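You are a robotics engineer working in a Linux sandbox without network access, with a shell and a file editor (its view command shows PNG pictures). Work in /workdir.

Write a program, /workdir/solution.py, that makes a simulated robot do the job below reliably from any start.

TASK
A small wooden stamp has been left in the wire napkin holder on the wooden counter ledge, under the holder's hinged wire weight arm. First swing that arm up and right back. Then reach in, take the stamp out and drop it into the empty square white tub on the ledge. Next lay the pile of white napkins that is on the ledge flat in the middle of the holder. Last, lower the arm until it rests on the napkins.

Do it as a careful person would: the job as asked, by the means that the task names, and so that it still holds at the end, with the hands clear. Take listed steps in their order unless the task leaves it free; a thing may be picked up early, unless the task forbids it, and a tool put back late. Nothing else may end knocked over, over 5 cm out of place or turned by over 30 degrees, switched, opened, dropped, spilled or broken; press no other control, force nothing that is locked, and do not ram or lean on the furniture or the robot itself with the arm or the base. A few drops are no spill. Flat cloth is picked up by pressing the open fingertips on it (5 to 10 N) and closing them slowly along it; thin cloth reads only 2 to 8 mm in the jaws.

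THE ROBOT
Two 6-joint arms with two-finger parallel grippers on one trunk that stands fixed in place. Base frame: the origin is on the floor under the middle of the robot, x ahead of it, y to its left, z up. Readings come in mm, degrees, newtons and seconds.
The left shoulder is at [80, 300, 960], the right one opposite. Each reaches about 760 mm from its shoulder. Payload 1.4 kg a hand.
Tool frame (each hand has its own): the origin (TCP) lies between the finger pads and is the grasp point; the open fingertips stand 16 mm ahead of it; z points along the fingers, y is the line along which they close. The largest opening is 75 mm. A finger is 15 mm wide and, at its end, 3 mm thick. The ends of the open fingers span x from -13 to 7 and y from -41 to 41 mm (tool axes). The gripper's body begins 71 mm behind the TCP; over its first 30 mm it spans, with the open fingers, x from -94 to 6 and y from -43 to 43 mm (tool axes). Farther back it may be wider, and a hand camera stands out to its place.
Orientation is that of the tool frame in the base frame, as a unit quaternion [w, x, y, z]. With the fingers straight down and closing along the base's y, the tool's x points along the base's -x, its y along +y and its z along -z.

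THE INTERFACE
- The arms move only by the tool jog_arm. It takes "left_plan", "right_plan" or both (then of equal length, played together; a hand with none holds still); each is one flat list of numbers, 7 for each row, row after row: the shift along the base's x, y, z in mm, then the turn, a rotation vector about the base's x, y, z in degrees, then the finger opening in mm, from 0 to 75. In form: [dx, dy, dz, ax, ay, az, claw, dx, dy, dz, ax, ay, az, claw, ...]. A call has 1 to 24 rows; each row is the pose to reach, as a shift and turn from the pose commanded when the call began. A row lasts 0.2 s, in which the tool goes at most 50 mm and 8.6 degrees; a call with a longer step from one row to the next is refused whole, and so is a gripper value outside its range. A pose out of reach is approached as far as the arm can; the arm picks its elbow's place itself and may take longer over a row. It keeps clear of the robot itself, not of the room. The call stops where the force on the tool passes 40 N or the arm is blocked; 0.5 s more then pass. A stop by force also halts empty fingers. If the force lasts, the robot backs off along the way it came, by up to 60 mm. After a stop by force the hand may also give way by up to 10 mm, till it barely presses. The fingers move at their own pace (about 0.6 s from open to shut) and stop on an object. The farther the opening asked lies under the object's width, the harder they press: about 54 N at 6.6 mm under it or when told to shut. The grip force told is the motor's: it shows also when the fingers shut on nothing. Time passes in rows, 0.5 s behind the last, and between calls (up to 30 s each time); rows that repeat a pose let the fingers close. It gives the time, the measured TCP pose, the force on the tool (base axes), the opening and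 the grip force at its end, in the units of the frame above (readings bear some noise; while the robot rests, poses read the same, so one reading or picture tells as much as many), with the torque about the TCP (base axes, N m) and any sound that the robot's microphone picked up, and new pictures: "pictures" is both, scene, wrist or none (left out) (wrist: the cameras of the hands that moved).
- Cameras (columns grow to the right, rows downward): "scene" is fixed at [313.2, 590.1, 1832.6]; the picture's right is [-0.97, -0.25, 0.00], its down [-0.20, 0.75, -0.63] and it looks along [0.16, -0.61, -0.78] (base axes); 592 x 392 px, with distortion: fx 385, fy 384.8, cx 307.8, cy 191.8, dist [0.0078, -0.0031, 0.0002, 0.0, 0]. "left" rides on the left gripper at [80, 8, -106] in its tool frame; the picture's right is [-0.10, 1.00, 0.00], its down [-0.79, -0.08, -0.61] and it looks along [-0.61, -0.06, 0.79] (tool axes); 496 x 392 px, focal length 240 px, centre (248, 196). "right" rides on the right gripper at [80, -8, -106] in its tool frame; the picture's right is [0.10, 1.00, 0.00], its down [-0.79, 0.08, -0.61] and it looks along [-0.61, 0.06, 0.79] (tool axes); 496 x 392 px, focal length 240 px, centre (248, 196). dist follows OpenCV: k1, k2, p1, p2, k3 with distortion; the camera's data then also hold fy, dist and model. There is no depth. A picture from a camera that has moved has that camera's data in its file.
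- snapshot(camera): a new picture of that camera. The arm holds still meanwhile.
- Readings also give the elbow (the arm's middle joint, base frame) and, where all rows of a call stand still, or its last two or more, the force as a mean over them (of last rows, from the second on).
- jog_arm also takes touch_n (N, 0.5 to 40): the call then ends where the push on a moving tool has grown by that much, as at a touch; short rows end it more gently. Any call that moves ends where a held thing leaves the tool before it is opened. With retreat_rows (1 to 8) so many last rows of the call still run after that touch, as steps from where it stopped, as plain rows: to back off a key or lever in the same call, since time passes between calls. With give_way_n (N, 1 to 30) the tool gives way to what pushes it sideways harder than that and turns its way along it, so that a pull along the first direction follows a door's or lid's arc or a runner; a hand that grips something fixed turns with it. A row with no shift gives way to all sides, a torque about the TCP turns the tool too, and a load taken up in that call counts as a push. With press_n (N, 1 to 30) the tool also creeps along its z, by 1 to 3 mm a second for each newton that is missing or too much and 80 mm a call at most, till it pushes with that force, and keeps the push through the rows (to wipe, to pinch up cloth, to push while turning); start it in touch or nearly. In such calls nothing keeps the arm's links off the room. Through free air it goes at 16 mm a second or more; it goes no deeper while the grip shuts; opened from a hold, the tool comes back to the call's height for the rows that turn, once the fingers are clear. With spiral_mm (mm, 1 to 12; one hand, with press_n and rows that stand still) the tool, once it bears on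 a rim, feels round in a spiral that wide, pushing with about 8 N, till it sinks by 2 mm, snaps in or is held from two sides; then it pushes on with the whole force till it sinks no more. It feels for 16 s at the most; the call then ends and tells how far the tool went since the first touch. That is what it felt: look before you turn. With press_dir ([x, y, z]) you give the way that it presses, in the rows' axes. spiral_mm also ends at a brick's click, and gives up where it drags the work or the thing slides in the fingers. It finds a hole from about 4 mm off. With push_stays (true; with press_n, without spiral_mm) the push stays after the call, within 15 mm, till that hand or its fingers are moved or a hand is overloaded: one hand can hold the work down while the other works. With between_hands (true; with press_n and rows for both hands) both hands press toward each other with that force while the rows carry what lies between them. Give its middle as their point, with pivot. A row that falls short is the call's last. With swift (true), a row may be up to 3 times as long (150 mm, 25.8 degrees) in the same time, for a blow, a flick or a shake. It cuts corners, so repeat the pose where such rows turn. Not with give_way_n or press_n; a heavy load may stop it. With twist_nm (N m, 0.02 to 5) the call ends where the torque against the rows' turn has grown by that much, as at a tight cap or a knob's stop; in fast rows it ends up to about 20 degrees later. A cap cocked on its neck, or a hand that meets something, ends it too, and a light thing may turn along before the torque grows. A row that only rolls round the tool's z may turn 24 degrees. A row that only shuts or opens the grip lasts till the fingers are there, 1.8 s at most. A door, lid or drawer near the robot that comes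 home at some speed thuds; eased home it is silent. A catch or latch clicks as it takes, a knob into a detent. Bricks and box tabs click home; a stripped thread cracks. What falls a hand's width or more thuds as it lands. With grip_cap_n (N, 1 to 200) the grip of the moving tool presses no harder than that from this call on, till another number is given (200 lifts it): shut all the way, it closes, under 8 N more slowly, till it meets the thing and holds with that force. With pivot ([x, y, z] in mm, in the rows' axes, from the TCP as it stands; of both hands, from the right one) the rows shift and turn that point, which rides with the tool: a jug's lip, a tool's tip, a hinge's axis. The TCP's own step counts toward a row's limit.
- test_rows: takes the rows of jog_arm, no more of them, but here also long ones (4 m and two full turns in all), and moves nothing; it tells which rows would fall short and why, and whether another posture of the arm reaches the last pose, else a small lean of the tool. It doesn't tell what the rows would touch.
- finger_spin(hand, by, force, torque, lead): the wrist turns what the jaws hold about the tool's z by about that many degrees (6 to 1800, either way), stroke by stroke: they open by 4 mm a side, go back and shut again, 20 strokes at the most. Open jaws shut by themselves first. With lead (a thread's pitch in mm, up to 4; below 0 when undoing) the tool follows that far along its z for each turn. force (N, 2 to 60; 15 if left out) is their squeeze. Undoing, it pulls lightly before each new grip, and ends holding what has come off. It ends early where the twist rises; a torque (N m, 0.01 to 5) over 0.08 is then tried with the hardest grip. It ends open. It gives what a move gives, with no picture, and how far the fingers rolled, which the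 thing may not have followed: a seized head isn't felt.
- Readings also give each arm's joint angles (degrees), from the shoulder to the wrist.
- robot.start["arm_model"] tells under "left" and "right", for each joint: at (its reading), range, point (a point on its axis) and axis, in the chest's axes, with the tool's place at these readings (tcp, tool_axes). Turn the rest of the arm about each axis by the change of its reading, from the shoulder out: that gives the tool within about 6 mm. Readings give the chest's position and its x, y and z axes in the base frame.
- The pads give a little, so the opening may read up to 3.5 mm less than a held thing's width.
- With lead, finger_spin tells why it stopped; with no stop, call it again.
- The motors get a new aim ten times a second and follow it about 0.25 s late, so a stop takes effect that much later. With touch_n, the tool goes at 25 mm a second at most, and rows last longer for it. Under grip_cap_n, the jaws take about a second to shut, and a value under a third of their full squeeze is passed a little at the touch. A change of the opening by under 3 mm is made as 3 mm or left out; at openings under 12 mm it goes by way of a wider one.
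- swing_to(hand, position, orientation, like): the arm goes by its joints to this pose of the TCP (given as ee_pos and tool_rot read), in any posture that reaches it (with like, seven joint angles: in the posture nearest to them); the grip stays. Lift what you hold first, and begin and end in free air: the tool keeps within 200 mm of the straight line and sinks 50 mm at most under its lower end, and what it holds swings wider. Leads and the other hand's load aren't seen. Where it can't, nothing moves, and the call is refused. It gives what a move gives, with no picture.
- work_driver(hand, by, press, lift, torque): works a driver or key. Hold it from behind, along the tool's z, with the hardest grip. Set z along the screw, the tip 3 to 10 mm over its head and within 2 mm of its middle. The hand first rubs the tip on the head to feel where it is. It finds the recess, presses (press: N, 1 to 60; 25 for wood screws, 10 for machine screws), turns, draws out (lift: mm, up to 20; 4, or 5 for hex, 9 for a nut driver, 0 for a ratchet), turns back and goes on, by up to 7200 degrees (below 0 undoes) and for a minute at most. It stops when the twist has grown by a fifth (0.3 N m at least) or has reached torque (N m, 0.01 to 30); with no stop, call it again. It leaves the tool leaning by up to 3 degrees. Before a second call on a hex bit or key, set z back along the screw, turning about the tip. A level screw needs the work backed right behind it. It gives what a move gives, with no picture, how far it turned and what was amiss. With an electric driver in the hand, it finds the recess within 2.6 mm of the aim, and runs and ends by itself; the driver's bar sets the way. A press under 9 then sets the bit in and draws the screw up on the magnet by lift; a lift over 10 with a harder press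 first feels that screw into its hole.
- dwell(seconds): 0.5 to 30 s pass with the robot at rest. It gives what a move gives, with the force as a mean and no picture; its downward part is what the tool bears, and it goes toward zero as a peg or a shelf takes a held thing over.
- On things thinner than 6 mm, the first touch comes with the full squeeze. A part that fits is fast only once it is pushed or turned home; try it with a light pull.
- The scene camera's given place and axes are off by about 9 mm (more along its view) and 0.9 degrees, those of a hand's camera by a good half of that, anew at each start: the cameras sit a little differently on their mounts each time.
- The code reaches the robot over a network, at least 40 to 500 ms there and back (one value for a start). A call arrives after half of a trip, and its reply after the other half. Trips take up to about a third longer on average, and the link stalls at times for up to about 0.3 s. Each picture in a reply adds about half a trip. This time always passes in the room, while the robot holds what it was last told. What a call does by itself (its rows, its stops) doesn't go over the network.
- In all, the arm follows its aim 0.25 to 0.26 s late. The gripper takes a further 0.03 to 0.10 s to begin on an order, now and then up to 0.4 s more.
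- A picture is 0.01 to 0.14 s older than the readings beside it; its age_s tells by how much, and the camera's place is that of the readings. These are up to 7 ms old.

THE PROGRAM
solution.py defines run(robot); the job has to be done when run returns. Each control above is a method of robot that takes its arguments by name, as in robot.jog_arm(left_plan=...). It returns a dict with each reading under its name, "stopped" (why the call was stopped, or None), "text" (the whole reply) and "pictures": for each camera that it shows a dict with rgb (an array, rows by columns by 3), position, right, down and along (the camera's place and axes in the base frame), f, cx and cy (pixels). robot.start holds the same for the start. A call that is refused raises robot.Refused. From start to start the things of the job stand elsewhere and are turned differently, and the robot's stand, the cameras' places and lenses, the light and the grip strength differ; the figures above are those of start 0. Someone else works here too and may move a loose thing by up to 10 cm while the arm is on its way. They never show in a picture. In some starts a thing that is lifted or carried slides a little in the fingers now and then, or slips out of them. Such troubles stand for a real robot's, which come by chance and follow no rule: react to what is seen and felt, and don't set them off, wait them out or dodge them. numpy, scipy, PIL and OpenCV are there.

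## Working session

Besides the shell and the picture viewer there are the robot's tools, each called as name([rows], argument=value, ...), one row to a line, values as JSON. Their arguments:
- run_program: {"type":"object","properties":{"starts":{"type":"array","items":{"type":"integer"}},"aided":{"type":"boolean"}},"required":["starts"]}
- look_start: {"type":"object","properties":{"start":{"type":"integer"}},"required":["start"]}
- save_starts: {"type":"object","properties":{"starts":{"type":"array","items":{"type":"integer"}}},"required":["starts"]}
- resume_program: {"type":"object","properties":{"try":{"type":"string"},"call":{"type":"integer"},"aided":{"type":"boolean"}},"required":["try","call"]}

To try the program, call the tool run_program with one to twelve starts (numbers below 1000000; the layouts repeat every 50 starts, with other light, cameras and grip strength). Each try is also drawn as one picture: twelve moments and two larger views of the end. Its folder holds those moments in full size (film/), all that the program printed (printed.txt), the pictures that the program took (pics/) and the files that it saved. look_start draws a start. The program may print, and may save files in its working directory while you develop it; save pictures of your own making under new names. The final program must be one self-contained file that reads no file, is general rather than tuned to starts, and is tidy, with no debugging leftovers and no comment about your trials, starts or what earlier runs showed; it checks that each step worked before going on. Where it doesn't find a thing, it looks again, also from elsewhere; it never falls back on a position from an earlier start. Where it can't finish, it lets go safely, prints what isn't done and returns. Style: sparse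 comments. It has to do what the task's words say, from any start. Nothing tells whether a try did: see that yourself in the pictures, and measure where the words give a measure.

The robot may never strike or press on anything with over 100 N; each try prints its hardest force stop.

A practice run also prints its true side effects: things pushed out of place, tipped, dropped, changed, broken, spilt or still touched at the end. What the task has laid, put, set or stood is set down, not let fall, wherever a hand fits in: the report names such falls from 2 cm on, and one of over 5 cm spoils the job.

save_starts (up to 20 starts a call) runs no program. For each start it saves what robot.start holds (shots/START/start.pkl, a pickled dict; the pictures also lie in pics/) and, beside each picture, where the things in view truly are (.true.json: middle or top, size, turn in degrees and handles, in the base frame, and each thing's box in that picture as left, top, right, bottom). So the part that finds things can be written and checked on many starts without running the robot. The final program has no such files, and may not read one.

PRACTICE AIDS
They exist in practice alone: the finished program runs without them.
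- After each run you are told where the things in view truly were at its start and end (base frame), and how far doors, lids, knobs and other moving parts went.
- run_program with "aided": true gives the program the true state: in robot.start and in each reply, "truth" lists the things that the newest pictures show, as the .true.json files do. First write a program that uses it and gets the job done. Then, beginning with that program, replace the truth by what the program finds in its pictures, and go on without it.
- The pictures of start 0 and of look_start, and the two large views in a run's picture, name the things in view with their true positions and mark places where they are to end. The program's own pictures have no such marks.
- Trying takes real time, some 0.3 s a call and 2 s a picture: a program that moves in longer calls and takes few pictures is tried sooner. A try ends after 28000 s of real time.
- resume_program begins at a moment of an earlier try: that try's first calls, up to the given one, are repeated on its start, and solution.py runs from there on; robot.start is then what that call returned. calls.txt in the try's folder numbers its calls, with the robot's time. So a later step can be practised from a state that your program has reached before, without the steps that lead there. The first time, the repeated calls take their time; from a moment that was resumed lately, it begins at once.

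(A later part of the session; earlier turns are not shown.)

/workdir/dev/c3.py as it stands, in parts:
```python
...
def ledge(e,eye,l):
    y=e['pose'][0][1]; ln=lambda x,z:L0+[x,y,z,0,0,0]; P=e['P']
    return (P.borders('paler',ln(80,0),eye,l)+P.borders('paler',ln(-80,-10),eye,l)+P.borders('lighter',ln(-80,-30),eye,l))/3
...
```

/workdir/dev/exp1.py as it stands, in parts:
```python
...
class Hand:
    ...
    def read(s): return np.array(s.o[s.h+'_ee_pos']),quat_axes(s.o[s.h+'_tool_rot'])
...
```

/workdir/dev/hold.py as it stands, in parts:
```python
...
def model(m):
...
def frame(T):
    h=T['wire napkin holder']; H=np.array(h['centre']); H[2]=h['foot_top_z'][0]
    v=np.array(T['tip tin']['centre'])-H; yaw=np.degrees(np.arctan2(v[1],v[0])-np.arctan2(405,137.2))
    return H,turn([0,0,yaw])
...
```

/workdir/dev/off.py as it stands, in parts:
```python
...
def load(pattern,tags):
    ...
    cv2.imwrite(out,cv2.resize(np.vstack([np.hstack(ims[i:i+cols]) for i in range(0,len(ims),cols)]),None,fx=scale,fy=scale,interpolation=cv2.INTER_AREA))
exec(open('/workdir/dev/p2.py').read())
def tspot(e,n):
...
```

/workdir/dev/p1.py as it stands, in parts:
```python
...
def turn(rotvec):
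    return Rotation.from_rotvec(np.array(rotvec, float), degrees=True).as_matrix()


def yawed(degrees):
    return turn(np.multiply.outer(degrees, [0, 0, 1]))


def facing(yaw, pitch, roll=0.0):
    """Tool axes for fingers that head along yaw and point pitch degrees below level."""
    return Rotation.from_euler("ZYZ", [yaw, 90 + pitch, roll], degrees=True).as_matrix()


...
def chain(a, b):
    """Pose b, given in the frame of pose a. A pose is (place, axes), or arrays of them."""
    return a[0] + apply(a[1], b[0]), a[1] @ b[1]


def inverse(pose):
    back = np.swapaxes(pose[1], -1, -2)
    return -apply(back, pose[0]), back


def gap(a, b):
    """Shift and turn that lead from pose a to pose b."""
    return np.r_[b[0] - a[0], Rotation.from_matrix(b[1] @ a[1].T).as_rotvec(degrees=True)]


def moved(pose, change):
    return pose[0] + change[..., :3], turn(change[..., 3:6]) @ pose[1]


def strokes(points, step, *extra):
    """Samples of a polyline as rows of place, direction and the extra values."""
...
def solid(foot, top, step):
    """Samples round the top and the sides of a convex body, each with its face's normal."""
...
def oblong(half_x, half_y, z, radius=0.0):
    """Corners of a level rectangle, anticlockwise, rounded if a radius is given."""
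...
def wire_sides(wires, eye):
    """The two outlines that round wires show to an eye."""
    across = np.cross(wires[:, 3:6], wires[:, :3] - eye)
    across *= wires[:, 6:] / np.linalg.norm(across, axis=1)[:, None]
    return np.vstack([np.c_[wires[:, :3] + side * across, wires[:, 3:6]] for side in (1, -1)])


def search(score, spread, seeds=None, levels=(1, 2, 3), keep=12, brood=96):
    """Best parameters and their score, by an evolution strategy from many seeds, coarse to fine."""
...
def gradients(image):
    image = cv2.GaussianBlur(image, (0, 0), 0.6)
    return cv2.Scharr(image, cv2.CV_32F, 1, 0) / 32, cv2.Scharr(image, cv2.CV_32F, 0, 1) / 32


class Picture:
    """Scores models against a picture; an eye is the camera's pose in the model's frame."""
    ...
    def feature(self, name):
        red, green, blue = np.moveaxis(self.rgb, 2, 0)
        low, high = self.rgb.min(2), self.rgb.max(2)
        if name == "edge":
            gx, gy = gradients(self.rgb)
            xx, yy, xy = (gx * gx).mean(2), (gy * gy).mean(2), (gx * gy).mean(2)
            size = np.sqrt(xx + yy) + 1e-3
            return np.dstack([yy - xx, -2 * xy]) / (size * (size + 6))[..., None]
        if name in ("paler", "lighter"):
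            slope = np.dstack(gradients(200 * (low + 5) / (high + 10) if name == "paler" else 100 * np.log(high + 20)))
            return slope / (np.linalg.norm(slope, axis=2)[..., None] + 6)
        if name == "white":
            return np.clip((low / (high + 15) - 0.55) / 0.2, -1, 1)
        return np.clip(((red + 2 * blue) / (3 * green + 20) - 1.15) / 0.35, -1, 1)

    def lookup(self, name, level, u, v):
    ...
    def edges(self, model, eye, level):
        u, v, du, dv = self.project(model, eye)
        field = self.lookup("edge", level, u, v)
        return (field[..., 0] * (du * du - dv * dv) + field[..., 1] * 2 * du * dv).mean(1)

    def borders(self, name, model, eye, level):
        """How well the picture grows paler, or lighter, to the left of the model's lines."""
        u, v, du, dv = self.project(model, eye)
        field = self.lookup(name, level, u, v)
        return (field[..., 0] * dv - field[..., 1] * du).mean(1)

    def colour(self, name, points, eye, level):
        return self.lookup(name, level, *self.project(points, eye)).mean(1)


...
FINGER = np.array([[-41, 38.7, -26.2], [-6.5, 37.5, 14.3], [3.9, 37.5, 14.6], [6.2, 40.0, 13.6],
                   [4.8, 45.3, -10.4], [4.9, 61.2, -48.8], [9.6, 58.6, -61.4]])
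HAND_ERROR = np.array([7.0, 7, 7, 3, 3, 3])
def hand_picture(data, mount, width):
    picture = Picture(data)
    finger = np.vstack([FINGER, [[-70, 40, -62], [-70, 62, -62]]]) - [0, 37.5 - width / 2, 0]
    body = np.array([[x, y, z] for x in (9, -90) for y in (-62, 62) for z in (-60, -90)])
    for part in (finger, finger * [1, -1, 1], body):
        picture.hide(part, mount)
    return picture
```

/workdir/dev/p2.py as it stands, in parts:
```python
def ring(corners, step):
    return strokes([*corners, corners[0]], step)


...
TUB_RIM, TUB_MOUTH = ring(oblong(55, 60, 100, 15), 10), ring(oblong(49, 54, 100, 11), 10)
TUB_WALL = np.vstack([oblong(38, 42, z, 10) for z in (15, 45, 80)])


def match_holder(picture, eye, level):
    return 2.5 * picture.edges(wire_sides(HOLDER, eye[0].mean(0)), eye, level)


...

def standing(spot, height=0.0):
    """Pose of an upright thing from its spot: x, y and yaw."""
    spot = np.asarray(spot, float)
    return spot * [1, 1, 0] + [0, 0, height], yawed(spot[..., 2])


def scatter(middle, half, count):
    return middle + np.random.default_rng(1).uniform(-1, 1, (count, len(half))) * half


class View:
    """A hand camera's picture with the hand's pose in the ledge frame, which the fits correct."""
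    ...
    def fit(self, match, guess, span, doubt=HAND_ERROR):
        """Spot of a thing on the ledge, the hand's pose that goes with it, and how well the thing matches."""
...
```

```bash
cd /workdir && python - <<'E'
s=open('dev/p2.py').read()
s=s.replace('''

def match_holder(''','''STAMP_BASE = solid(oblong(17, 17, 0), oblong(17, 17, 12), 4)
STAMP_PAD = np.vstack([ring(oblong(16, 16, z), 8)[:, :3] for z in (2, 6)])
STAMP_PROFILE = np.array([(15, 12), (8, 30), (15, 55), (7.5, 68)])
FLOOR, HINGE, ARM_LENGTH, BALL_RADIUS = 14.0, np.array([75.5, 0, 75.3]), 116.5, 6.0
ARM_WIRES = np.vstack([strokes([(-8, 13.5 * side, 0), (8 - ARM_LENGTH, 1.3 * side, 0)], 4, 1.0) for side in (1, -1)])


def match_holder(''',1).replace("for z in (15, 45, 80)])\nSTAMP","for z in (15, 45, 80)])\nSTAMP")
s=s.replace('''def standing(''','''def match_stamp(picture, eye, level):
    front = yawed(np.degrees(np.arctan2(eye[0][:, 1], eye[0][:, 0])))
    head_on = chain(inverse((np.zeros(3), front)), eye)
    return (0.7 * picture.edges(STAMP_OUTLINE, head_on, level) + 2 * picture.borders("redder", STAMP_BASE, eye, level)
            + 0.3 * picture.colour("red", STAMP_PAD, head_on, level))


def match_arm(picture, eye, level):
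    centre = np.array([-ARM_LENGTH, 0, 0])
    sight = eye[0].mean(0) - centre
    circle = np.linspace(0, 2 * np.pi, 25)
    outline = centre + BALL_RADIUS * np.c_[np.cos(circle), np.sin(circle)] @ np.linalg.svd(sight[None])[2][1:]
    outline = np.c_[(outline[1:] + outline[:-1]) / 2, np.diff(outline, axis=0)]
    return picture.edges(wire_sides(ARM_WIRES, eye[0].mean(0)), eye, level) + 0.7 * picture.edges(outline, eye, level)


def arm_pose(angle):
    """The weight arm in the holder's frame; the angle is 0 where it is level and 90 where it is upright."""
    return HINGE, turn([0, angle, 0])


def ball_place(angle):
    return HINGE + turn([0, angle, 0]) @ [-ARM_LENGTH, 0, 0]


def standing(''')
s=s.replace('''STAMP_PAD = np.vstack([ring(oblong(16, 16, z), 8)[:, :3] for z in (2, 6)])
STAMP_PROFILE = np.array([(15, 12), (8, 30), (15, 55), (7.5, 68)])''','''STAMP_PAD = np.array([[18 * np.cos(a), 18 * np.sin(a), z] for a in np.linspace(-1, 1, 7) for z in (2, 6, 9)])
STAMP_OUTLINE = np.vstack([strokes([(0, r * side, z) for r, z in [(15, 12), (8, 30), (15, 55), (7.5, 68)]], 3) for side in (1, -1)])''')
s+='''
    def find(self, match, placed, guess, span, tries=6000):
        """Spot of a thing and how well it matches, with the hand's pose taken as it is."""
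        eye = self.eye()
        return search(lambda spots, level: match(self.picture, chain(inverse(placed(spots)), eye), level),
                      [10, 10, 10], scatter(guess, span, tries), keep=20, brood=48)

    def arm_angle(self, holder):
        angles = np.arange(-25.0, 106)
        eyes = [chain(inverse(chain(holder, arm_pose(angle))), self.eye()) for angle in angles]
        scores = [match_arm(self.picture, eye, 2)[0] for eye in eyes]
        return angles[np.argmax(scores)], max(scores)

    def fit_arm(self, arm):
        """The hand's pose as the weight arm shows it from close by."""
        doubt = np.array([2.5, 4, 4, 1, 1, 1])

        def score(errors, level):
            return match_arm(self.picture, chain(inverse(arm), self.eye(errors)), level) - 0.01 * ((errors / doubt) ** 2).sum(1)
        errors, quality = search(score, doubt, keep=6)
        return moved(self.pose, errors), quality
'''
open('dev/p2.py','w').write(s)
s=open('dev/p1.py').read()
s=s.replace('''        if name in ("paler", "lighter"):
            slope = np.dstack(gradients(200 * (low + 5) / (high + 10) if name == "paler" else 100 * np.log(high + 20)))
            return slope / (np.linalg.norm(slope, axis=2)[..., None] + 6)
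        if name == "white":
            return np.clip((low / (high + 15) - 0.55) / 0.2, -1, 1)
        return np.clip(((red + 2 * blue) / (3 * green + 20) - 1.15) / 0.35, -1, 1)
''','''        crimson = (0.3 * red + 0.7 * blue - green) / (high + 20)
        if name == "white":
            return np.clip((low / (high + 15) - 0.55) / 0.2, -1, 1)
        if name == "red":
            return np.clip((crimson - 0.08) / 0.12, -1, 1)
        tones = {"paler": 200 * (low + 5) / (high + 10), "lighter": 100 * np.log(high + 20), "redder": 300 * crimson}
        slope = np.dstack(gradients(tones[name]))
        return slope / (np.linalg.norm(slope, axis=2)[..., None] + 6)
''')
open('dev/p1.py','w').write(s)
E
cat > dev/c11.py <<'E'
from off import *
for e in load('010_*',('holder',)):
    V=View(e['P'],e['pose'],e['mt']); sp,V.pose,v=V.fit(match_holder,[0,0,0],[15,100,8]); H=standing(sp); t=time.time()
    st,q=V.find(match_stamp,lambda s:chain(H,standing(s,FLOOR)),[0,0,0],[60,85,45])
    st2,q2=V.find(match_stamp,lambda s:chain(H,standing(s,FLOOR)),[0,200,0],[60,85,45])
    a,b=V.arm_angle(H)
    print(e['s'],e['cam'][0],st,'%.2f other %.2f'%(q,q2),a,'%.2f t%.1f'%(b,time.time()-t))
E
export OMP_NUM_THREADS=1 OPENBLAS_NUM_THREADS=1; python dev/c11.py
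```

```text
1 l [ -2.1 -11.7   2.2] 0.72 other 0.10 11.0 0.43 t0.2
1 r [ 3.  -4.9 -1.3] 0.76 other 0.20 8.0 0.47 t0.2
10 l [ -1.3 -11.6  -2.4] 0.62 other 0.08 22.0 0.59 t0.2
10 r [-1.3 -8.  -3.8] 0.48 other 0.03 8.0 0.44 t0.2
12 l [ -1.1 -12.5   0.4] 0.82 other 0.11 27.0 0.44 t0.2
12 r [-1.2 -9.  -1.4] 0.82 other 0.01 8.0 0.45 t0.2
2 l [ -2.4 -10.6  -0.1] 0.82 other 0.10 25.0 0.40 t0.2
2 r [-1.6 -8.1 -0.8] 0.83 other 0.04 8.0 0.38 t0.2
21 l [ -1.8 -11.9   2.7] 0.88 other 0.23 18.0 0.42 t0.2
21 r [-2.4 -8.8 -1.2] 0.88 other 0.06 8.0 0.31 t0.2
3 l [ -2.3 -12.    0.9] 0.67 other 0.14 7.0 0.38 t0.2
3 r [-1.1 -8.2 -1.8] 0.67 other 0.03 8.0 0.41 t0.2
4 l [  0.5 -13.3  -0.9] 0.84 other 0.00 25.0 0.43 t0.2
4 r [-0.7 -7.1 -2.4] 0.71 other 0.01 8.0 0.37 t0.2
40 l [ -1.9 -12.8   0.5] 0.86 other 0.10 26.0 0.40 t0.2
40 r [-2.1 -8.8 -0.2] 0.79 other 0.00 6.0 0.39 t0.2
5 l [ -1.4 -12.1   2.9] 0.73 other 0.15 7.0 0.46 t0.2
5 r [-1.2 -8.3  0.1] 0.82 other 0.11 7.0 0.53 t0.2
7 l [ -1.2 -12.3   1.5] 0.69 other 0.21 8.0 0.46 t0.2
7 r [ 0.2 -7.  -1.9] 0.72 other 0.00 8.0 0.45 t0.2
8 l [ -1.4 -12.2   1. ] 0.72 other 0.14 7.0 0.37 t0.2
8 r [ 0.4 -7.4 -1.2] 0.82 other 0.14 8.0 0.41 t0.2
9 l [ -0.6 -12.3   1.4] 0.83 other 0.28 22.0 0.51 t0.2
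9 r [-0.4 -7.9 -1.5] 0.81 other 0.03 7.0 0.29 t0.2
```

```bash
cd /workdir && cat > dev/p3.py <<'E'


JOINTS = [0, 1, 3, 4, 5, 6]
JOINT_LAG = np.array([0.18, 0.6, 0.5, 0.42, 0.37, 0.29])


class Failed(Exception):
    pass


def between(start, poses, step, turn_step):
    rows = []
    for end in poses:
        change = gap(start, end)
        count = int(max(np.linalg.norm(change[:3]) / step, np.linalg.norm(change[3:]) / turn_step)) + 1
        rows += [moved(start, change * (i + 1) / count) for i in range(count)]
        start = end
    return rows


class Linkage:
    def __init__(self, model, chest):
        self.rest, self.range, points, self.lines = (np.array(model[key], float)[JOINTS] for key in ("at", "range", "point", "axis"))
        self.range[2, 0] = 18
        self.points = points + chest
        self.tool = np.array(model["tcp"]) + chest, Rotation.from_matrix(np.array(model["tool_axes"]).T).as_matrix()

    def forward(self, joints):
        """The tool's pose and its change for each degree of each joint."""
        pose, hinges = (np.zeros(3), np.eye(3)), []
        for point, line, step in zip(self.points, self.lines, turn(self.lines * (joints - self.rest)[:, None])):
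            hinges.append((pose[0] + pose[1] @ point, pose[1] @ line))
            pose = chain(pose, (point - step @ point, step))
        points, lines = np.swapaxes(hinges, 0, 1)
        pose = chain(pose, self.tool)
        return pose, np.vstack([np.radians(np.cross(lines, pose[0] - points)).T, lines.T])

    def solve(self, pose, joints, margin):
        weight = np.array([1, 1, 1, 2, 2, 2])
        low, high = self.range[:, 0] + margin, self.range[:, 1] - margin
        for _ in range(40):
            joints = np.clip(joints, low, high)
            here, jacobian = self.forward(joints)
            error, jacobian = gap(here, pose) * weight, jacobian * weight[:, None]
            if np.linalg.norm(error) < 0.03:
                break
            pull = jacobian.T @ error
            jacobian[:, (joints <= low) & (pull < 0) | (joints >= high) & (pull > 0)] = 0
            step = np.linalg.solve(jacobian.T @ jacobian + 0.02 * np.eye(6), jacobian.T @ error)
            joints = joints + step / max(1, np.abs(step).max() / 15)
        return np.clip(joints, low, high), np.linalg.norm(error) < 0.5


class Hand:
    """One arm. Poses go in and out in the ledge frame, as this hand's camera last saw it."""

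    def __init__(self, robot, name):
        self.robot, self.name, self.reply = robot, name, robot.start
        self.side = 1 if name == "left" else -1
        self.linkage = Linkage(robot.start["arm_model"][name], np.array(robot.start["chest position"]))
        self.frame, self.twist = (np.zeros(3), np.eye(3)), np.eye(3)
        self.command = self.goal = self.reading()
        self.sense, self.sag = np.zeros(6), np.zeros(6)
        self.claw = 75
        self.mount = self.find_mount(robot.start["pictures"][name])

    def value(self, key):
        return np.array(self.reply[f"{self.name}_{key}"], float)

    def reading(self):
        return self.value("ee_pos"), Rotation.from_quat(np.roll(self.value("tool_rot"), -1)).as_matrix()

    def joints(self):
        return self.linkage.solve(self.reading(), self.value("joint angles")[JOINTS], -10)[0]

    def pose(self):
        place, axes = chain(inverse(self.frame), self.reading())
        return place, axes @ self.twist

    def as_read(self, pose):
        return chain(self.frame, (pose[0], pose[1] @ self.twist.T))

    def believe(self, pose):
        place, axes = self.reading()
        self.frame = place - self.frame[1] @ pose[0], self.frame[1]
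        self.twist = axes.T @ self.frame[1] @ pose[1]

    def find_mount(self, data):
        """The camera's true pose on the tool, from the outline of the open fingers."""
        stated = np.array(data["position"]), np.array([data["right"], data["down"], data["along"]]).T
        mount, picture = chain(inverse(self.reading()), stated), Picture(data)
        finger = FINGER - [0, 37.5 - self.value("width") / 2, 0]
        outline = np.vstack([strokes(finger * [1, side, 1], 4) for side in (1, -1)])
        doubt = np.array([4, 4, 7, 0.5, 0.5, 0.5])

        def eye(x):
            return chain(mount, (x[..., :3], turn(x[..., 3:])))
        return eye(search(lambda x, level: picture.edges(outline, eye(x), level) - 0.002 * ((x / doubt) ** 2).sum(1),
                          doubt, levels=(0, 1, 2, 3))[0])

    def look(self):
        data = self.robot.snapshot(camera=self.name)["pictures"][self.name]
        return View(hand_picture(data, self.mount, self.value("width")), self.pose(), self.mount)

    def reaches(self, *poses):
        return all(self.linkage.solve(self.as_read(pose), self.linkage.rest, 5)[1] for pose in poses)

    def choose(self, poses):
        for pose in poses:
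            if self.reaches(pose):
                return pose
        raise Failed(f"the {self.name} hand can't reach the place")

    def play(self, commands, **options):
        rows = between(self.command, commands, 45, 8)
        for i in range(0, len(rows), 24):
            plan = [float(v) for row in rows[i:i + 24] for v in (*gap(self.command, row), self.claw)]
            self.reply = self.robot.jog_arm(**{f"{self.name}_plan": plan}, **options)
            self.command = rows[i:i + 24][-1]
            if self.reply["stopped"] or "out of reach" in self.reply["text"]:
                self.goal = self.reading()
                self.command = self.led(self.goal, self.joints())
                raise Failed(f"the {self.name} hand was stopped ({self.reply['stopped'] or 'out of reach'})")

    def led(self, pose, joints):
        """The command that leaves the tool at pose, since each joint trails by its friction and sag."""
        return moved(pose, self.linkage.forward(joints)[1] @ (self.sense * JOINT_LAG + self.sag))

    def follow(self, poses, step, free):
        joints, commands = self.joints(), []
        if not free:
            joints = self.linkage.solve(self.goal, joints, 3)[0]
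        for pose in between(self.goal, poses, step, min(6, step / 2)):
            after, reached = self.linkage.solve(pose, joints, 3)
            self.sense = np.clip(self.sense + (after - joints) / 0.06, -1, 1)
            self.goal, joints = pose if reached else self.linkage.forward(after)[0], after
            commands.append(self.led(self.goal, joints))
        self.play(commands + commands[-1:])
        if free:
            miss = np.linalg.solve(self.linkage.forward(joints)[1], gap(self.reading(), self.goal))
            self.sag += miss * (np.abs(self.sense) == 1)

    def move(self, *poses, claw=None, step=30, within=None, free=True):
        """Goes through the poses; free says that the hand touches nothing at the end."""
        self.claw = self.claw if claw is None else claw
        self.follow([self.as_read(pose) for pose in poses], step, free)
        for _ in range(3):
            if within and np.linalg.norm(self.behind()) > within:
                self.follow([self.goal], step, free)

    def shift(self, offset, **options):
        place, axes = self.pose()
        self.move((place + offset, axes), **options)

    def behind(self):
        return self.frame[1].T @ (self.goal[0] - self.reading()[0])

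    def feel(self, poses, way, limit):
        """Steps through the poses until something holds the hand back; says whether it did."""
        for pose in poses:
            self.move(pose, step=5, free=False)
            if self.behind() @ way > limit:
                return True
        return False

    def relax(self):
        self.goal, self.sense = self.reading(), np.zeros(6)
        self.play([self.led(self.goal, self.joints())])

    def grip(self, claw, force=None):
        self.claw = claw
        self.play([self.command] * 4, **({"grip_cap_n": force} if force else {}))
        return float(self.value("width"))
E
cat > dev/p4.py <<'E'


BALL_GRIP = np.array([-1.5, 0, 9])
STAMP_GRIP = np.array([-3, 0, 0])
GRIP_HEIGHT = 52
PILE_BITE = 22


def holding(point, axes, offset):
    """The tool pose with these axes that puts the tool's point offset on the given point."""
    return np.asarray(point, float) - axes @ offset, axes


def backed(pose, distance):
    return pose[0] - distance * pose[1][:, 2], pose[1]


def raised(pose, height):
    return pose[0] + [0, 0, height], pose[1]


def square(angle):
    return (angle + 45) % 90 - 45


class Job:
    def __init__(self, robot):
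        self.left, self.right = self.hands = Hand(robot, "left"), Hand(robot, "right")
        self.spots = {}
        self.arm_hand, self.arm_angle = None, None

    @property
    def holder(self):
        return standing(self.spots["holder"])

    def locate(self, hand, name, span, view=None, doubt=HAND_ERROR):
        match, least = {"holder": (match_holder, 0.42), "tub": (match_tub, 0.45), "pile": (match_pile, 0.55)}[name]
        view = view or hand.look()
        spot, view.pose, quality = view.fit(match, self.spots[name], span, doubt)
        if quality < least:
            raise Failed(f"the {name} is not in sight")
        self.spots[name] = spot
        hand.believe(view.pose)
        return view

    def park(self, hand, claw=75):
        hand.claw = claw
        hand.follow([(np.array([330, 300 * hand.side, 1135.0]), facing(0, 50))], 40, True)

    def survey(self):
        for hand in self.hands:
            y = 300 * hand.side
            hand.move((np.array([285, y, 1000]), facing(0, 85)), (np.array([300, y, 1115]), facing(0, 62)),
                      (np.array([390, 0.6 * y, 1135]), facing(-28 * hand.side, 48)), step=40)
        fits = []
        for hand in self.hands:
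            hand.frame = np.array([560.0, 0, 955]), np.eye(3)
            fits.append(hand.look().fit(match_holder, np.zeros(3), [10, 220, 4], np.array([35, 7, 10, 3, 3, 5.0])))
        self.spots["holder"] = max(fits, key=lambda fit: fit[2])[0]
        self.align([fit[1] for fit in fits])

    def align(self, poses):
        """Turns the ledge frame so that it agrees with both hands' distances from the ledge."""
        read = self.left.reading()[0] - self.right.reading()[0]
        ahead = poses[0][0][0] - poses[1][0][0]
        yaw = np.degrees(np.arcsin(ahead / np.linalg.norm(read[:2])) - np.arctan2(read[0], read[1]))
        for hand, pose in zip(self.hands, poses):
            hand.frame = hand.frame[0], yawed(yaw)
            hand.believe(pose)

    def view_holder(self, hand, attempt=0):
        x, y, z, yaw = [(-115, 45, 135, 18), (-120, 90, 140, 32), (-130, 10, 135, 5)][attempt % 3]
        place = np.array([x, y * hand.side, z])
        hand.move(hand.choose(chain(self.holder, (place, facing(-yaw * hand.side, pitch))) for pitch in range(48, 20, -3)), claw=75)
        return self.locate(hand, "holder", [20, 120, 10])

    def at_ball(self, angle, yaw, pitch):
        return chain(self.holder, holding(ball_place(angle), facing(yaw, pitch), BALL_GRIP))

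    def plan_swing(self, hand, low):
        """The hand's pose for each angle of the weight arm, with a heading that stays the same."""
        for yaw, top in [(0, 10), (5, 5), (10, 5), (10, 0), (15, 0), (20, -3), (28, -3)]:
            for bottom in (35, 28, 20):
                def pose(angle):
                    return self.at_ball(angle, -yaw * hand.side, np.interp(angle, [0, 90], [bottom, top]))
                if hand.reaches(*map(pose, (98, 60, 30, low))):
                    return pose
        raise Failed("the weight arm is out of reach")

    def pinch_ball(self, hand):
        if not 8 < hand.grip(0, force=4) < 15:
            raise Failed("the fingers missed the weight arm's ball")

    def let_go(self, hand, claw, distance):
        hand.relax()
        hand.grip(claw)
        hand.move(backed(hand.pose(), distance), step=12)

    def raise_arm(self, attempt):
        hand = self.arm_hand = self.left if self.left.as_read(self.holder)[0][1] > 0 else self.right
        self.park(self.right if hand is self.left else self.left)
        self.view_holder(hand, attempt)
        angle = 7.4
        swing = self.plan_swing(hand, angle)
        hand.move(backed(swing(angle), 40), claw=60)
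        view = self.locate(hand, "holder", [20, 120, 10])
        view.arm_angle(self.holder)
        hand.move(backed(swing(angle), 20), claw=45, step=10)
        view = self.locate(hand, "holder", [10, 20, 4])
        view.arm_angle(self.holder)
        view.fit_arm(chain(self.holder, arm_pose(angle)))
        hand.move(swing(angle), claw=30, step=6, within=1.5)
        self.pinch_ball(hand)
        hand.look().fit_arm(chain(self.holder, arm_pose(angle)))
        hand.move(*map(swing, np.linspace(angle, 88, 22)), step=12, free=False)
        hand.feel(map(swing, np.arange(90, 104, 1.5)), self.holder[1][:, 0], 4)
        hand.look()
        self.let_go(hand, 40, 30)
        hand.look()
        hand.move(backed(swing(96), 110))
        self.arm_angle = self.view_holder(hand).arm_angle(self.holder)[0]
        if hand is self.left:
            self.park(hand)

    def view_side(self, hand, name, attempt=0):
        y = self.spots["holder"][1] + hand.side * (280, 380, 200)[attempt % 3]
        hand.move(hand.choose((np.array([-140, y, 175]), facing(0, pitch)) for pitch in range(50, 20, -5)), claw=75)
        self.spots[name] = np.array([0, y, 0])
        self.locate(hand, name, [70, 200, 180 if name == "pile" else 90])

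    def over_tub(self, hand, height, back, steepest):
        place = standing(self.spots["tub"], height)[0] - [back, 0, 0]
        return hand.choose(holding(place, facing(yaw, pitch), STAMP_GRIP) for pitch in range(steepest, 5, -3) for yaw in (0, 15, -10))

    def bin_stamp(self, attempt):
        hand = self.right
        self.view_side(hand, "tub", attempt)
        view = self.view_holder(hand, attempt)

        def inside(spots):
            return chain(self.holder, standing(spots, FLOOR))

        def grasp(spot):
            place = raised(inside(spot), GRIP_HEIGHT)[0]
            return hand.choose(holding(place, facing(yaw, pitch), STAMP_GRIP) for pitch in (35, 30, 25, 20) for yaw in (10, 20, 28))
        spot, quality = view.find(match_stamp, inside, np.zeros(3), [60, 85, 45])
        hand.move(backed(grasp(spot), 50))
        view = self.locate(hand, "holder", [20, 120, 10])
        spot, quality = view.find(match_stamp, inside, np.zeros(3), [60, 85, 45])
        pose = grasp(spot)
        hand.move(backed(pose, 40), pose, claw=65, step=10, within=2.5)
        if not 12 < hand.grip(0, force=20) < 37:
            raise Failed("the fingers missed the stamp")
        hand.look()
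        hand.move(raised(pose, 30), step=10)
        hand.look()
        hand.move(raised(pose, 108), self.over_tub(hand, 174, 35, 45), step=20)
        for back in (0, 0):
            self.locate(hand, "tub", [50, 120, 90])
            hand.move(self.over_tub(hand, 168, back, 45), step=15)
        pitch = np.arcsin(-hand.pose()[1][2, 2])
        hand.move(self.over_tub(hand, 118 - 50 * np.tan(pitch), 0, 45), step=10)
        hand.look()
        hand.grip(48)
        hand.move(self.over_tub(hand, 160, 0, 45), step=15)
        hand.move(hand.choose((standing(self.spots["tub"], 175)[0] + [-30, 20, 0], facing(0, pitch, -90)) for pitch in range(60, 5, -5)), claw=75)
        self.locate(hand, "tub", [30, 30, 10])
        self.park(hand)

    def drag(self, hand, target, height=0.0):
        """Presses both fingertips on the pile and slides it to the target spot."""
        start = self.spots["pile"]
        heading = (start[2] - target[2]) / 2
        for ahead, pitch in [(a, p) for a in (5, -15, -30) for p in (60, 52, 45, 38)] + [(-30, 30)]:
            touch = holding(standing(start, height + 16)[0] + [ahead, 0, 0], facing(heading, pitch), [5, 0, 15])
            grip = chain(inverse(standing(start)), touch)
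            path = [chain(standing(spot), grip) for spot in np.linspace(start, target, 5)]
            if hand.reaches(raised(touch, 30), raised(path[-1], 30)):
                break
        else:
            raise Failed("the napkins are out of reach")
        hand.move(raised(touch, 30), claw=60)
        self.locate(hand, "pile", [60, 110, 20])
        start = self.spots["pile"]
        path = [chain(standing(spot), grip) for spot in np.linspace(start, target, 5)]
        hand.move(raised(path[0], 12), step=10, within=3)
        hand.move(raised(path[0], -15), step=6, free=False)
        hand.move(*(raised(pose, -15) for pose in path), step=6, free=False)
        hand.move(raised(path[-1], 30), step=8)

    def view_pile(self, hand):
        place = standing(self.spots["pile"], 100)[0] - [55, 0, 0]
        hand.move(hand.choose((place, facing(0, pitch)) for pitch in range(58, 20, -4)), claw=75)
        self.locate(hand, "pile", [60, 110, 180])

    def lay_pile(self, attempt):
        hand = self.left
        self.view_side(hand, "pile", attempt)
        y = self.spots["holder"][1] + 260
        for _ in range(5):
            self.view_pile(hand)
            spot = self.spots["pile"]
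            skew = square(spot[2])
            if abs(spot[0] + 59) < 4 and abs(skew) < 7:
                break
            rough = abs(skew) > 15 or abs(spot[1] - y) > 60
            self.drag(hand, np.array([-40 if rough else -59, y if rough else spot[1], spot[2] - skew]))
        else:
            raise Failed("the napkins would not slide to the ledge's edge")

        def jaws(base, point, tilt, opening):
            axes = turn([0, tilt, 0]) @ facing(heading, 0, 90)
            return chain(base, holding(point, axes, [0, -opening / 2, 16]))

        def propped(base, tilt):
            return jaws(base, np.array([51, 0, 0]) + turn([0, tilt, 0]) @ [PILE_BITE - 102, 0, 0], tilt, 16)

        for tilt, heading in [(t, h) for t in (38, 33, 28, 22) for h in (0, -10, -20)]:
            if hand.reaches(raised(propped(raised(self.holder, FLOOR), tilt), 15)):
                break
        else:
            raise Failed("the holder is out of reach")

        def here():
            return standing([*self.spots["pile"][:2], square(self.spots["pile"][2])])
        hand.move(jaws(here(), [-85, 0, 35], 30, 75))
        self.locate(hand, "pile", [30, 60, 10])
        hand.move(jaws(here(), [-72, 0, 10], 25, 60), jaws(here(), [-68, 0, -18], 25, 60), claw=60, step=15, within=3)
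        hand.look()
        hand.move(jaws(here(), [PILE_BITE - 51, 0, -18], 25, 60), step=8, free=False)
        hand.look()
        hand.move(propped(here(), 25), step=6, free=False)
        if not 11 < hand.grip(0, force=30) < 20:
            raise Failed("the fingers missed the napkins")
        hand.look()
        hand.move(raised(propped(here(), 25), 20), step=10)
        hand.look()
        middle = standing([0, self.spots["pile"][1], 0])
        hand.move(raised(propped(middle, 12), 40), raised(propped(middle, 12), 112), raised(propped(self.holder, 12), 112), step=20)
        self.locate(hand, "holder", [20, 120, 10])
        hand.move(raised(propped(self.holder, 20), 100), raised(propped(self.holder, tilt), FLOOR + 25), step=12)
        self.locate(hand, "holder", [10, 20, 4])
        self.right.move((self.holder[0] + [-150, -190, 150], facing(48, 45)))
        self.right.look()
        floor = raised(self.holder, FLOOR)
        hand.move(raised(propped(floor, tilt), 8), step=8, within=2)
        hand.move(raised(propped(floor, tilt), 0), step=4, free=False)
        self.right.look()
        hand.grip(50)
        self.right.look()
        hand.move(jaws(floor, [PILE_BITE - 53, 0, 9], tilt, 50), step=5, free=False)
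        self.right.look()
        hand.move(jaws(floor, [-64, 0, 9], tilt, 50), step=5, free=False)
        self.right.look()
        hand.move(jaws(floor, [-90, 0, 40], tilt, 50), jaws(floor, [-120, 30, 110], tilt, 50), step=15)
        self.park(self.right)
        view = self.view_holder(hand)
        view.find(match_pile, lambda spots: chain(self.holder, standing(spots, FLOOR)), np.zeros(3), [50, 50, 180])
        if hand is not self.arm_hand:
            self.park(hand)

    def lower_arm(self, attempt):
        hand = self.arm_hand
        self.view_holder(hand, attempt).arm_angle(self.holder)
        angle = 95.5
        swing = self.plan_swing(hand, -20)
        hand.move(backed(swing(angle), 110), backed(swing(angle), 25), claw=45, within=2)
        hand.believe(hand.look().fit_arm(chain(self.holder, arm_pose(angle)))[0])
        hand.move(backed(swing(angle), 10), claw=30, step=6, within=1.5)
        hand.believe(hand.look().fit_arm(chain(self.holder, arm_pose(angle)))[0])
        hand.feel([backed(swing(angle), d) for d in (6, 3, 0, -2)], self.holder[1][:, 0], 3)
        self.pinch_ball(hand)
        hand.look()
        hand.move(*map(swing, np.linspace(angle, -10, 24)), step=12, free=False)
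        hand.look()
        hand.feel(map(swing, np.arange(-12, -27, -1.5)), [0, 0, -1], 4)
        hand.look()
        self.let_go(hand, 35, 40)
        self.view_holder(hand).arm_angle(self.holder)
        self.park(hand)


def run(robot):
    job = Job(robot)
    job.survey()
    for step in (job.raise_arm, job.bin_stamp, job.lay_pile, job.lower_arm):
        step(0)
E
cat > dev/dbg.py <<'E'


import pickle, sys, traceback
np.set_printoptions(suppress=True, precision=1, linewidth=220)
_LOG=[]; _TXT=open('log.txt','w'); _TR={}; _W=[None]; _last=[{}]
def _f(a): return '('+' '.join('%.1f'%v if abs(v)<20 else '%.0f'%v for v in np.ravel(a))+')' if isinstance(a,(np.ndarray,list)) else '%.2f'%a if isinstance(a,(float,np.floating)) else str(a)
def _say(*a): _TXT.write(' '.join(map(_f,a))+'\n'); _TXT.flush()
def _where():
    f=sys._getframe(2); out=[]
    while f:
        if isinstance(f.f_locals.get('self'),Job): out.append(f'{f.f_code.co_name}:{f.f_lineno-f.f_code.co_firstlineno}')
        f=f.f_back
    return '/'.join(out[::-1][-3:])
def _upd(o):
    if not o.get('truth'): return
    _TR.update({t['name']:t for t in o['truth']})
    if _W[0] is None:
        h=_TR['wire napkin holder']; H=np.array(h['centre']); H[2]=h['foot_top_z'][0]; y=h['yaw']
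        if 'tip tin' in _TR: v=np.array(_TR['tip tin']['centre'])-H; y=np.degrees(np.arctan2(v[1],v[0])-np.arctan2(405,137.2))
        _W[0]=H,yawed(y),y; _say('FRAME',H,float(y))
    H,R,y=_W[0]; now={'arm':'%.1f'%(_TR['napkin weight arm']['now']-24.7)} if 'napkin weight arm' in _TR else {}
    for n in('wire napkin holder','loyalty stamp','plastic tub','napkin pile'):
        if n in _TR: t=_TR[n]; now[n.split()[-1]]=_f(R.T@(t['centre']-H))+' y%.0f t%s'%(t['yaw']-y,t['tilt'])
    ch=[f'{k} {v}' for k,v in now.items() if _last[0].get(k)!=v]; _last[0]=now
    if ch: _say('      TRUE',*ch)
class _Robot:
    def __init__(s,r): s.r=r; s.start=r.start; s.Refused=r.Refused; _upd(r.start)
    def __getattr__(s,n):
        def call(**k):
            o=getattr(s.r,n)(**k); _upd(o); s.o=o; return o
        return call
def _wrap(cls,name,after):
    if not hasattr(cls,name): return
    old=getattr(cls,name)
    def new(s,*a,**k):
        r=None
        try: r=old(s,*a,**k); return r
        finally: after(s,r,*a)
    setattr(cls,name,new)
def _played(s,r,*a):
    extra=[l for l in s.reply['text'].split('\n') if not l.startswith(('left_','right_','chest','clock')) and 'joints allow' not in l]
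    _say(s.name[0].upper(),_where(),s.pose()[0],'p%.0f'%np.degrees(np.arcsin(-s.pose()[1][2,2])),'lag',s.behind(),'w%.1f'%s.value('width'),*extra)
def _looked(s,r,*a):
    r.n=len(_LOG); _LOG.append({'tag':_where(),'cam':s.name,'pic':s.robot.o['pictures'][s.name],'read':s.reading(),'belief':s.pose(),'width':float(s.value('width')),'truth':dict(_TR),'mt':s.mount,'spots':dict(_JOB[0].spots)})
    _say('   look',r.n,s.name[0],_where())
_JOB=[None]
_wrap(Job,'__init__',lambda s,r,*a:_JOB.__setitem__(0,s))
_wrap(Job,'align',lambda s,r,*a:_say('   yaw',float(np.degrees(np.arctan2(s.left.frame[1][1,0],s.left.frame[1][0,0])))))
_wrap(Hand,'play',_played); _wrap(Hand,'look',_looked)
_wrap(View,'fit',lambda s,r,*a:r and _say('   fit',a[0].__name__[6:],r[0],'err',gap(s.pose,r[1]),'q',r[2]))
_wrap(View,'find',lambda s,r,*a:r and _say('   find',a[0].__name__[6:],r[0],'q',r[1]))
_wrap(View,'arm_angle',lambda s,r,*a:r and _say('   angle',*r))
_wrap(View,'fit_arm',lambda s,r,*a:r and _say('   fit_arm',gap(s.pose,r[0]),'q',r[1]))
_wrap(Failed,'__init__',lambda s,r,*a:_say('FAILED',*a))
_run=run
def run(robot):
    try: _run(_Robot(robot))
    except Failed as e: print('failed',e)
    finally: pickle.dump((_LOG,),open('log.pkl','wb'))
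E
cat > dev/mk.sh <<'E'
cd /workdir; cat dev/p1.py dev/p2.py dev/p3.py dev/p4.py ${1:+dev/dbg.py} > solution.py
E
cat > dev/fake.py <<'E'
import pickle,os,sys,numpy as np
os.chdir('/tmp'); exec(open('/workdir/solution.py').read())
class R:
    Refused=Exception
    def __init__(s): s.start=pickle.load(open('/workdir/shots/2/start.pkl','rb')); s.o=dict(s.start)
    def jog_arm(s,**k):
        s.o=dict(s.o); s.o['stopped']=None
        for h in('left','right'):
            if h+'_plan' in k:
                r=np.array(k[h+'_plan'][-7:]); s.o[h+'_ee_pos']=s.o[h+'_ee_pos']+r[:3]; s.o[h+'_width']=r[6] or 13
                s.o[h+'_tool_rot']=np.roll((Rotation.from_rotvec(r[3:6],degrees=True)*Rotation.from_quat(np.roll(s.o[h+'_tool_rot'],-1))).as_quat(),1)
        return s.o
    def snapshot(s,camera): return s.start
View.fit=lambda s,m,g,*a,**k:(np.array({'holder':[0,0,0.],'tub':[0,-250,0.],'pile':[-59,260,0.]}[m.__name__[6:]]),s.pose,1.)
run(R()); print(open('/tmp/log.txt').read()[-600:])
E
sh dev/mk.sh d; time python dev/fake.py
```

```text
4 (-40 -1.9 29) p35 lag (-0.6 1.9 5.4) w13.0
R lower_arm:14 (-39 -1.9 26) p35 lag (-0.6 1.9 5.4) w13.0
R lower_arm:14 (-37 -1.9 24) p35 lag (-0.5 1.9 5.4) w13.0
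   look 38 r lower_arm:15
R lower_arm:16/let_go:1 (-37 -3.1 26) p35 lag (-0.0 1.1 -2.8) w13.0
R lower_arm:16/let_go:2 (-37 -3.1 26) p35 lag (-0.0 1.1 -2.8) w35.0
R lower_arm:16/let_go:3 (-73 -6.5 53) p35 lag (3.2 3.0 -3.6) w35.0
R lower_arm:17/view_holder:3 (-110 -43 132) p48 lag (-4.5 -1.9 3.3) w75.0
   look 39 r lower_arm:17/view_holder:4/locate:2
   angle 40.00 0.07
R lower_arm:18/park:2 (-234 -302 175) p50 lag (5.0 -0.0 0.6) w75.0

real	0m2.052s
user	0m2.170s
sys	0m0.072s
```

run_program(starts=[2], aided=true)

```text
start 2: the program ran to its end; ended at 159 s after 99 calls; force stops 0; side effects: none; picture: runs/011_start2/film.png
truly, at the start (base frame, mm): napkin weight arm middle [559.0, -1.0, 1032.0], turned to 32.1 degrees (shut 0.0, open 130.0); loyalty stamp middle [550.0, -11.0, 996.0], turned 0.0 degrees; plastic tub middle [555.0, -256.0, 998.0], turned 127.0 degrees; napkin pile middle [542.0, 295.0, 956.0], turned 66.0 degrees; wire napkin holder middle [552.0, -1.0, 994.0], turned 0.0 degrees; tip tin middle [688.0, 404.0, 916.0], turned -50.0 degrees; vinegar bottle middle [684.0, 166.0, 981.0], turned -55.0 degrees; oil bottle middle [719.0, 253.0, 946.0], turned 0.0 degrees
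truly, at the end (base frame, mm): napkin weight arm middle [632.0, 0.0, 1093.0], turned to 117.4 degrees (shut 0.0, open 130.0); plastic tub middle [549.0, -253.0, 998.0], turned 124.0 degrees; napkin pile middle [502.0, 251.0, 956.0], turned 77.0 degrees; wire napkin holder middle [554.0, 0.0, 994.0], turned 0.0 degrees; vinegar bottle middle [684.0, 166.0, 981.0], turned -55.0 degrees; oil bottle middle [719.0, 253.0, 946.0], turned 0.0 degrees; tip tin middle [688.0, 404.0, 916.0], turned -50.0 degrees; salmon tin middle [764.0, 135.0, 1029.0], turned -57.0 degrees; salmon tin middle [764.0, 135.0, 990.0], turned -31.0 degrees; salmon tin middle [764.0, 135.0, 951.0], turned -22.0 degrees; salmon tin middle [765.0, 135.0, 1068.0], turned -89.0 degrees; salmon tin middle [765.0, 135.0, 1107.0], turned -7.0 degrees; salmon tin middle [764.0, 135.0, 912.0], turned -24.0 degrees; sauce bottle middle [800.0, 230.0, 971.0], turned -50.0 degrees; tuna tin middle [847.0, 135.0, 1033.0], turned -104.0 degrees; tuna tin middle [849.0, 135.0, 993.0], turned -76.0 degrees
truly, parts that move: napkin weight arm turns from 0 (shut) to 130 (open) degrees: 32.1 at the start, 32.1 to 117.4 on the way, 117.4 at the end
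failed the napkins would not slide to the ledge's edge
```

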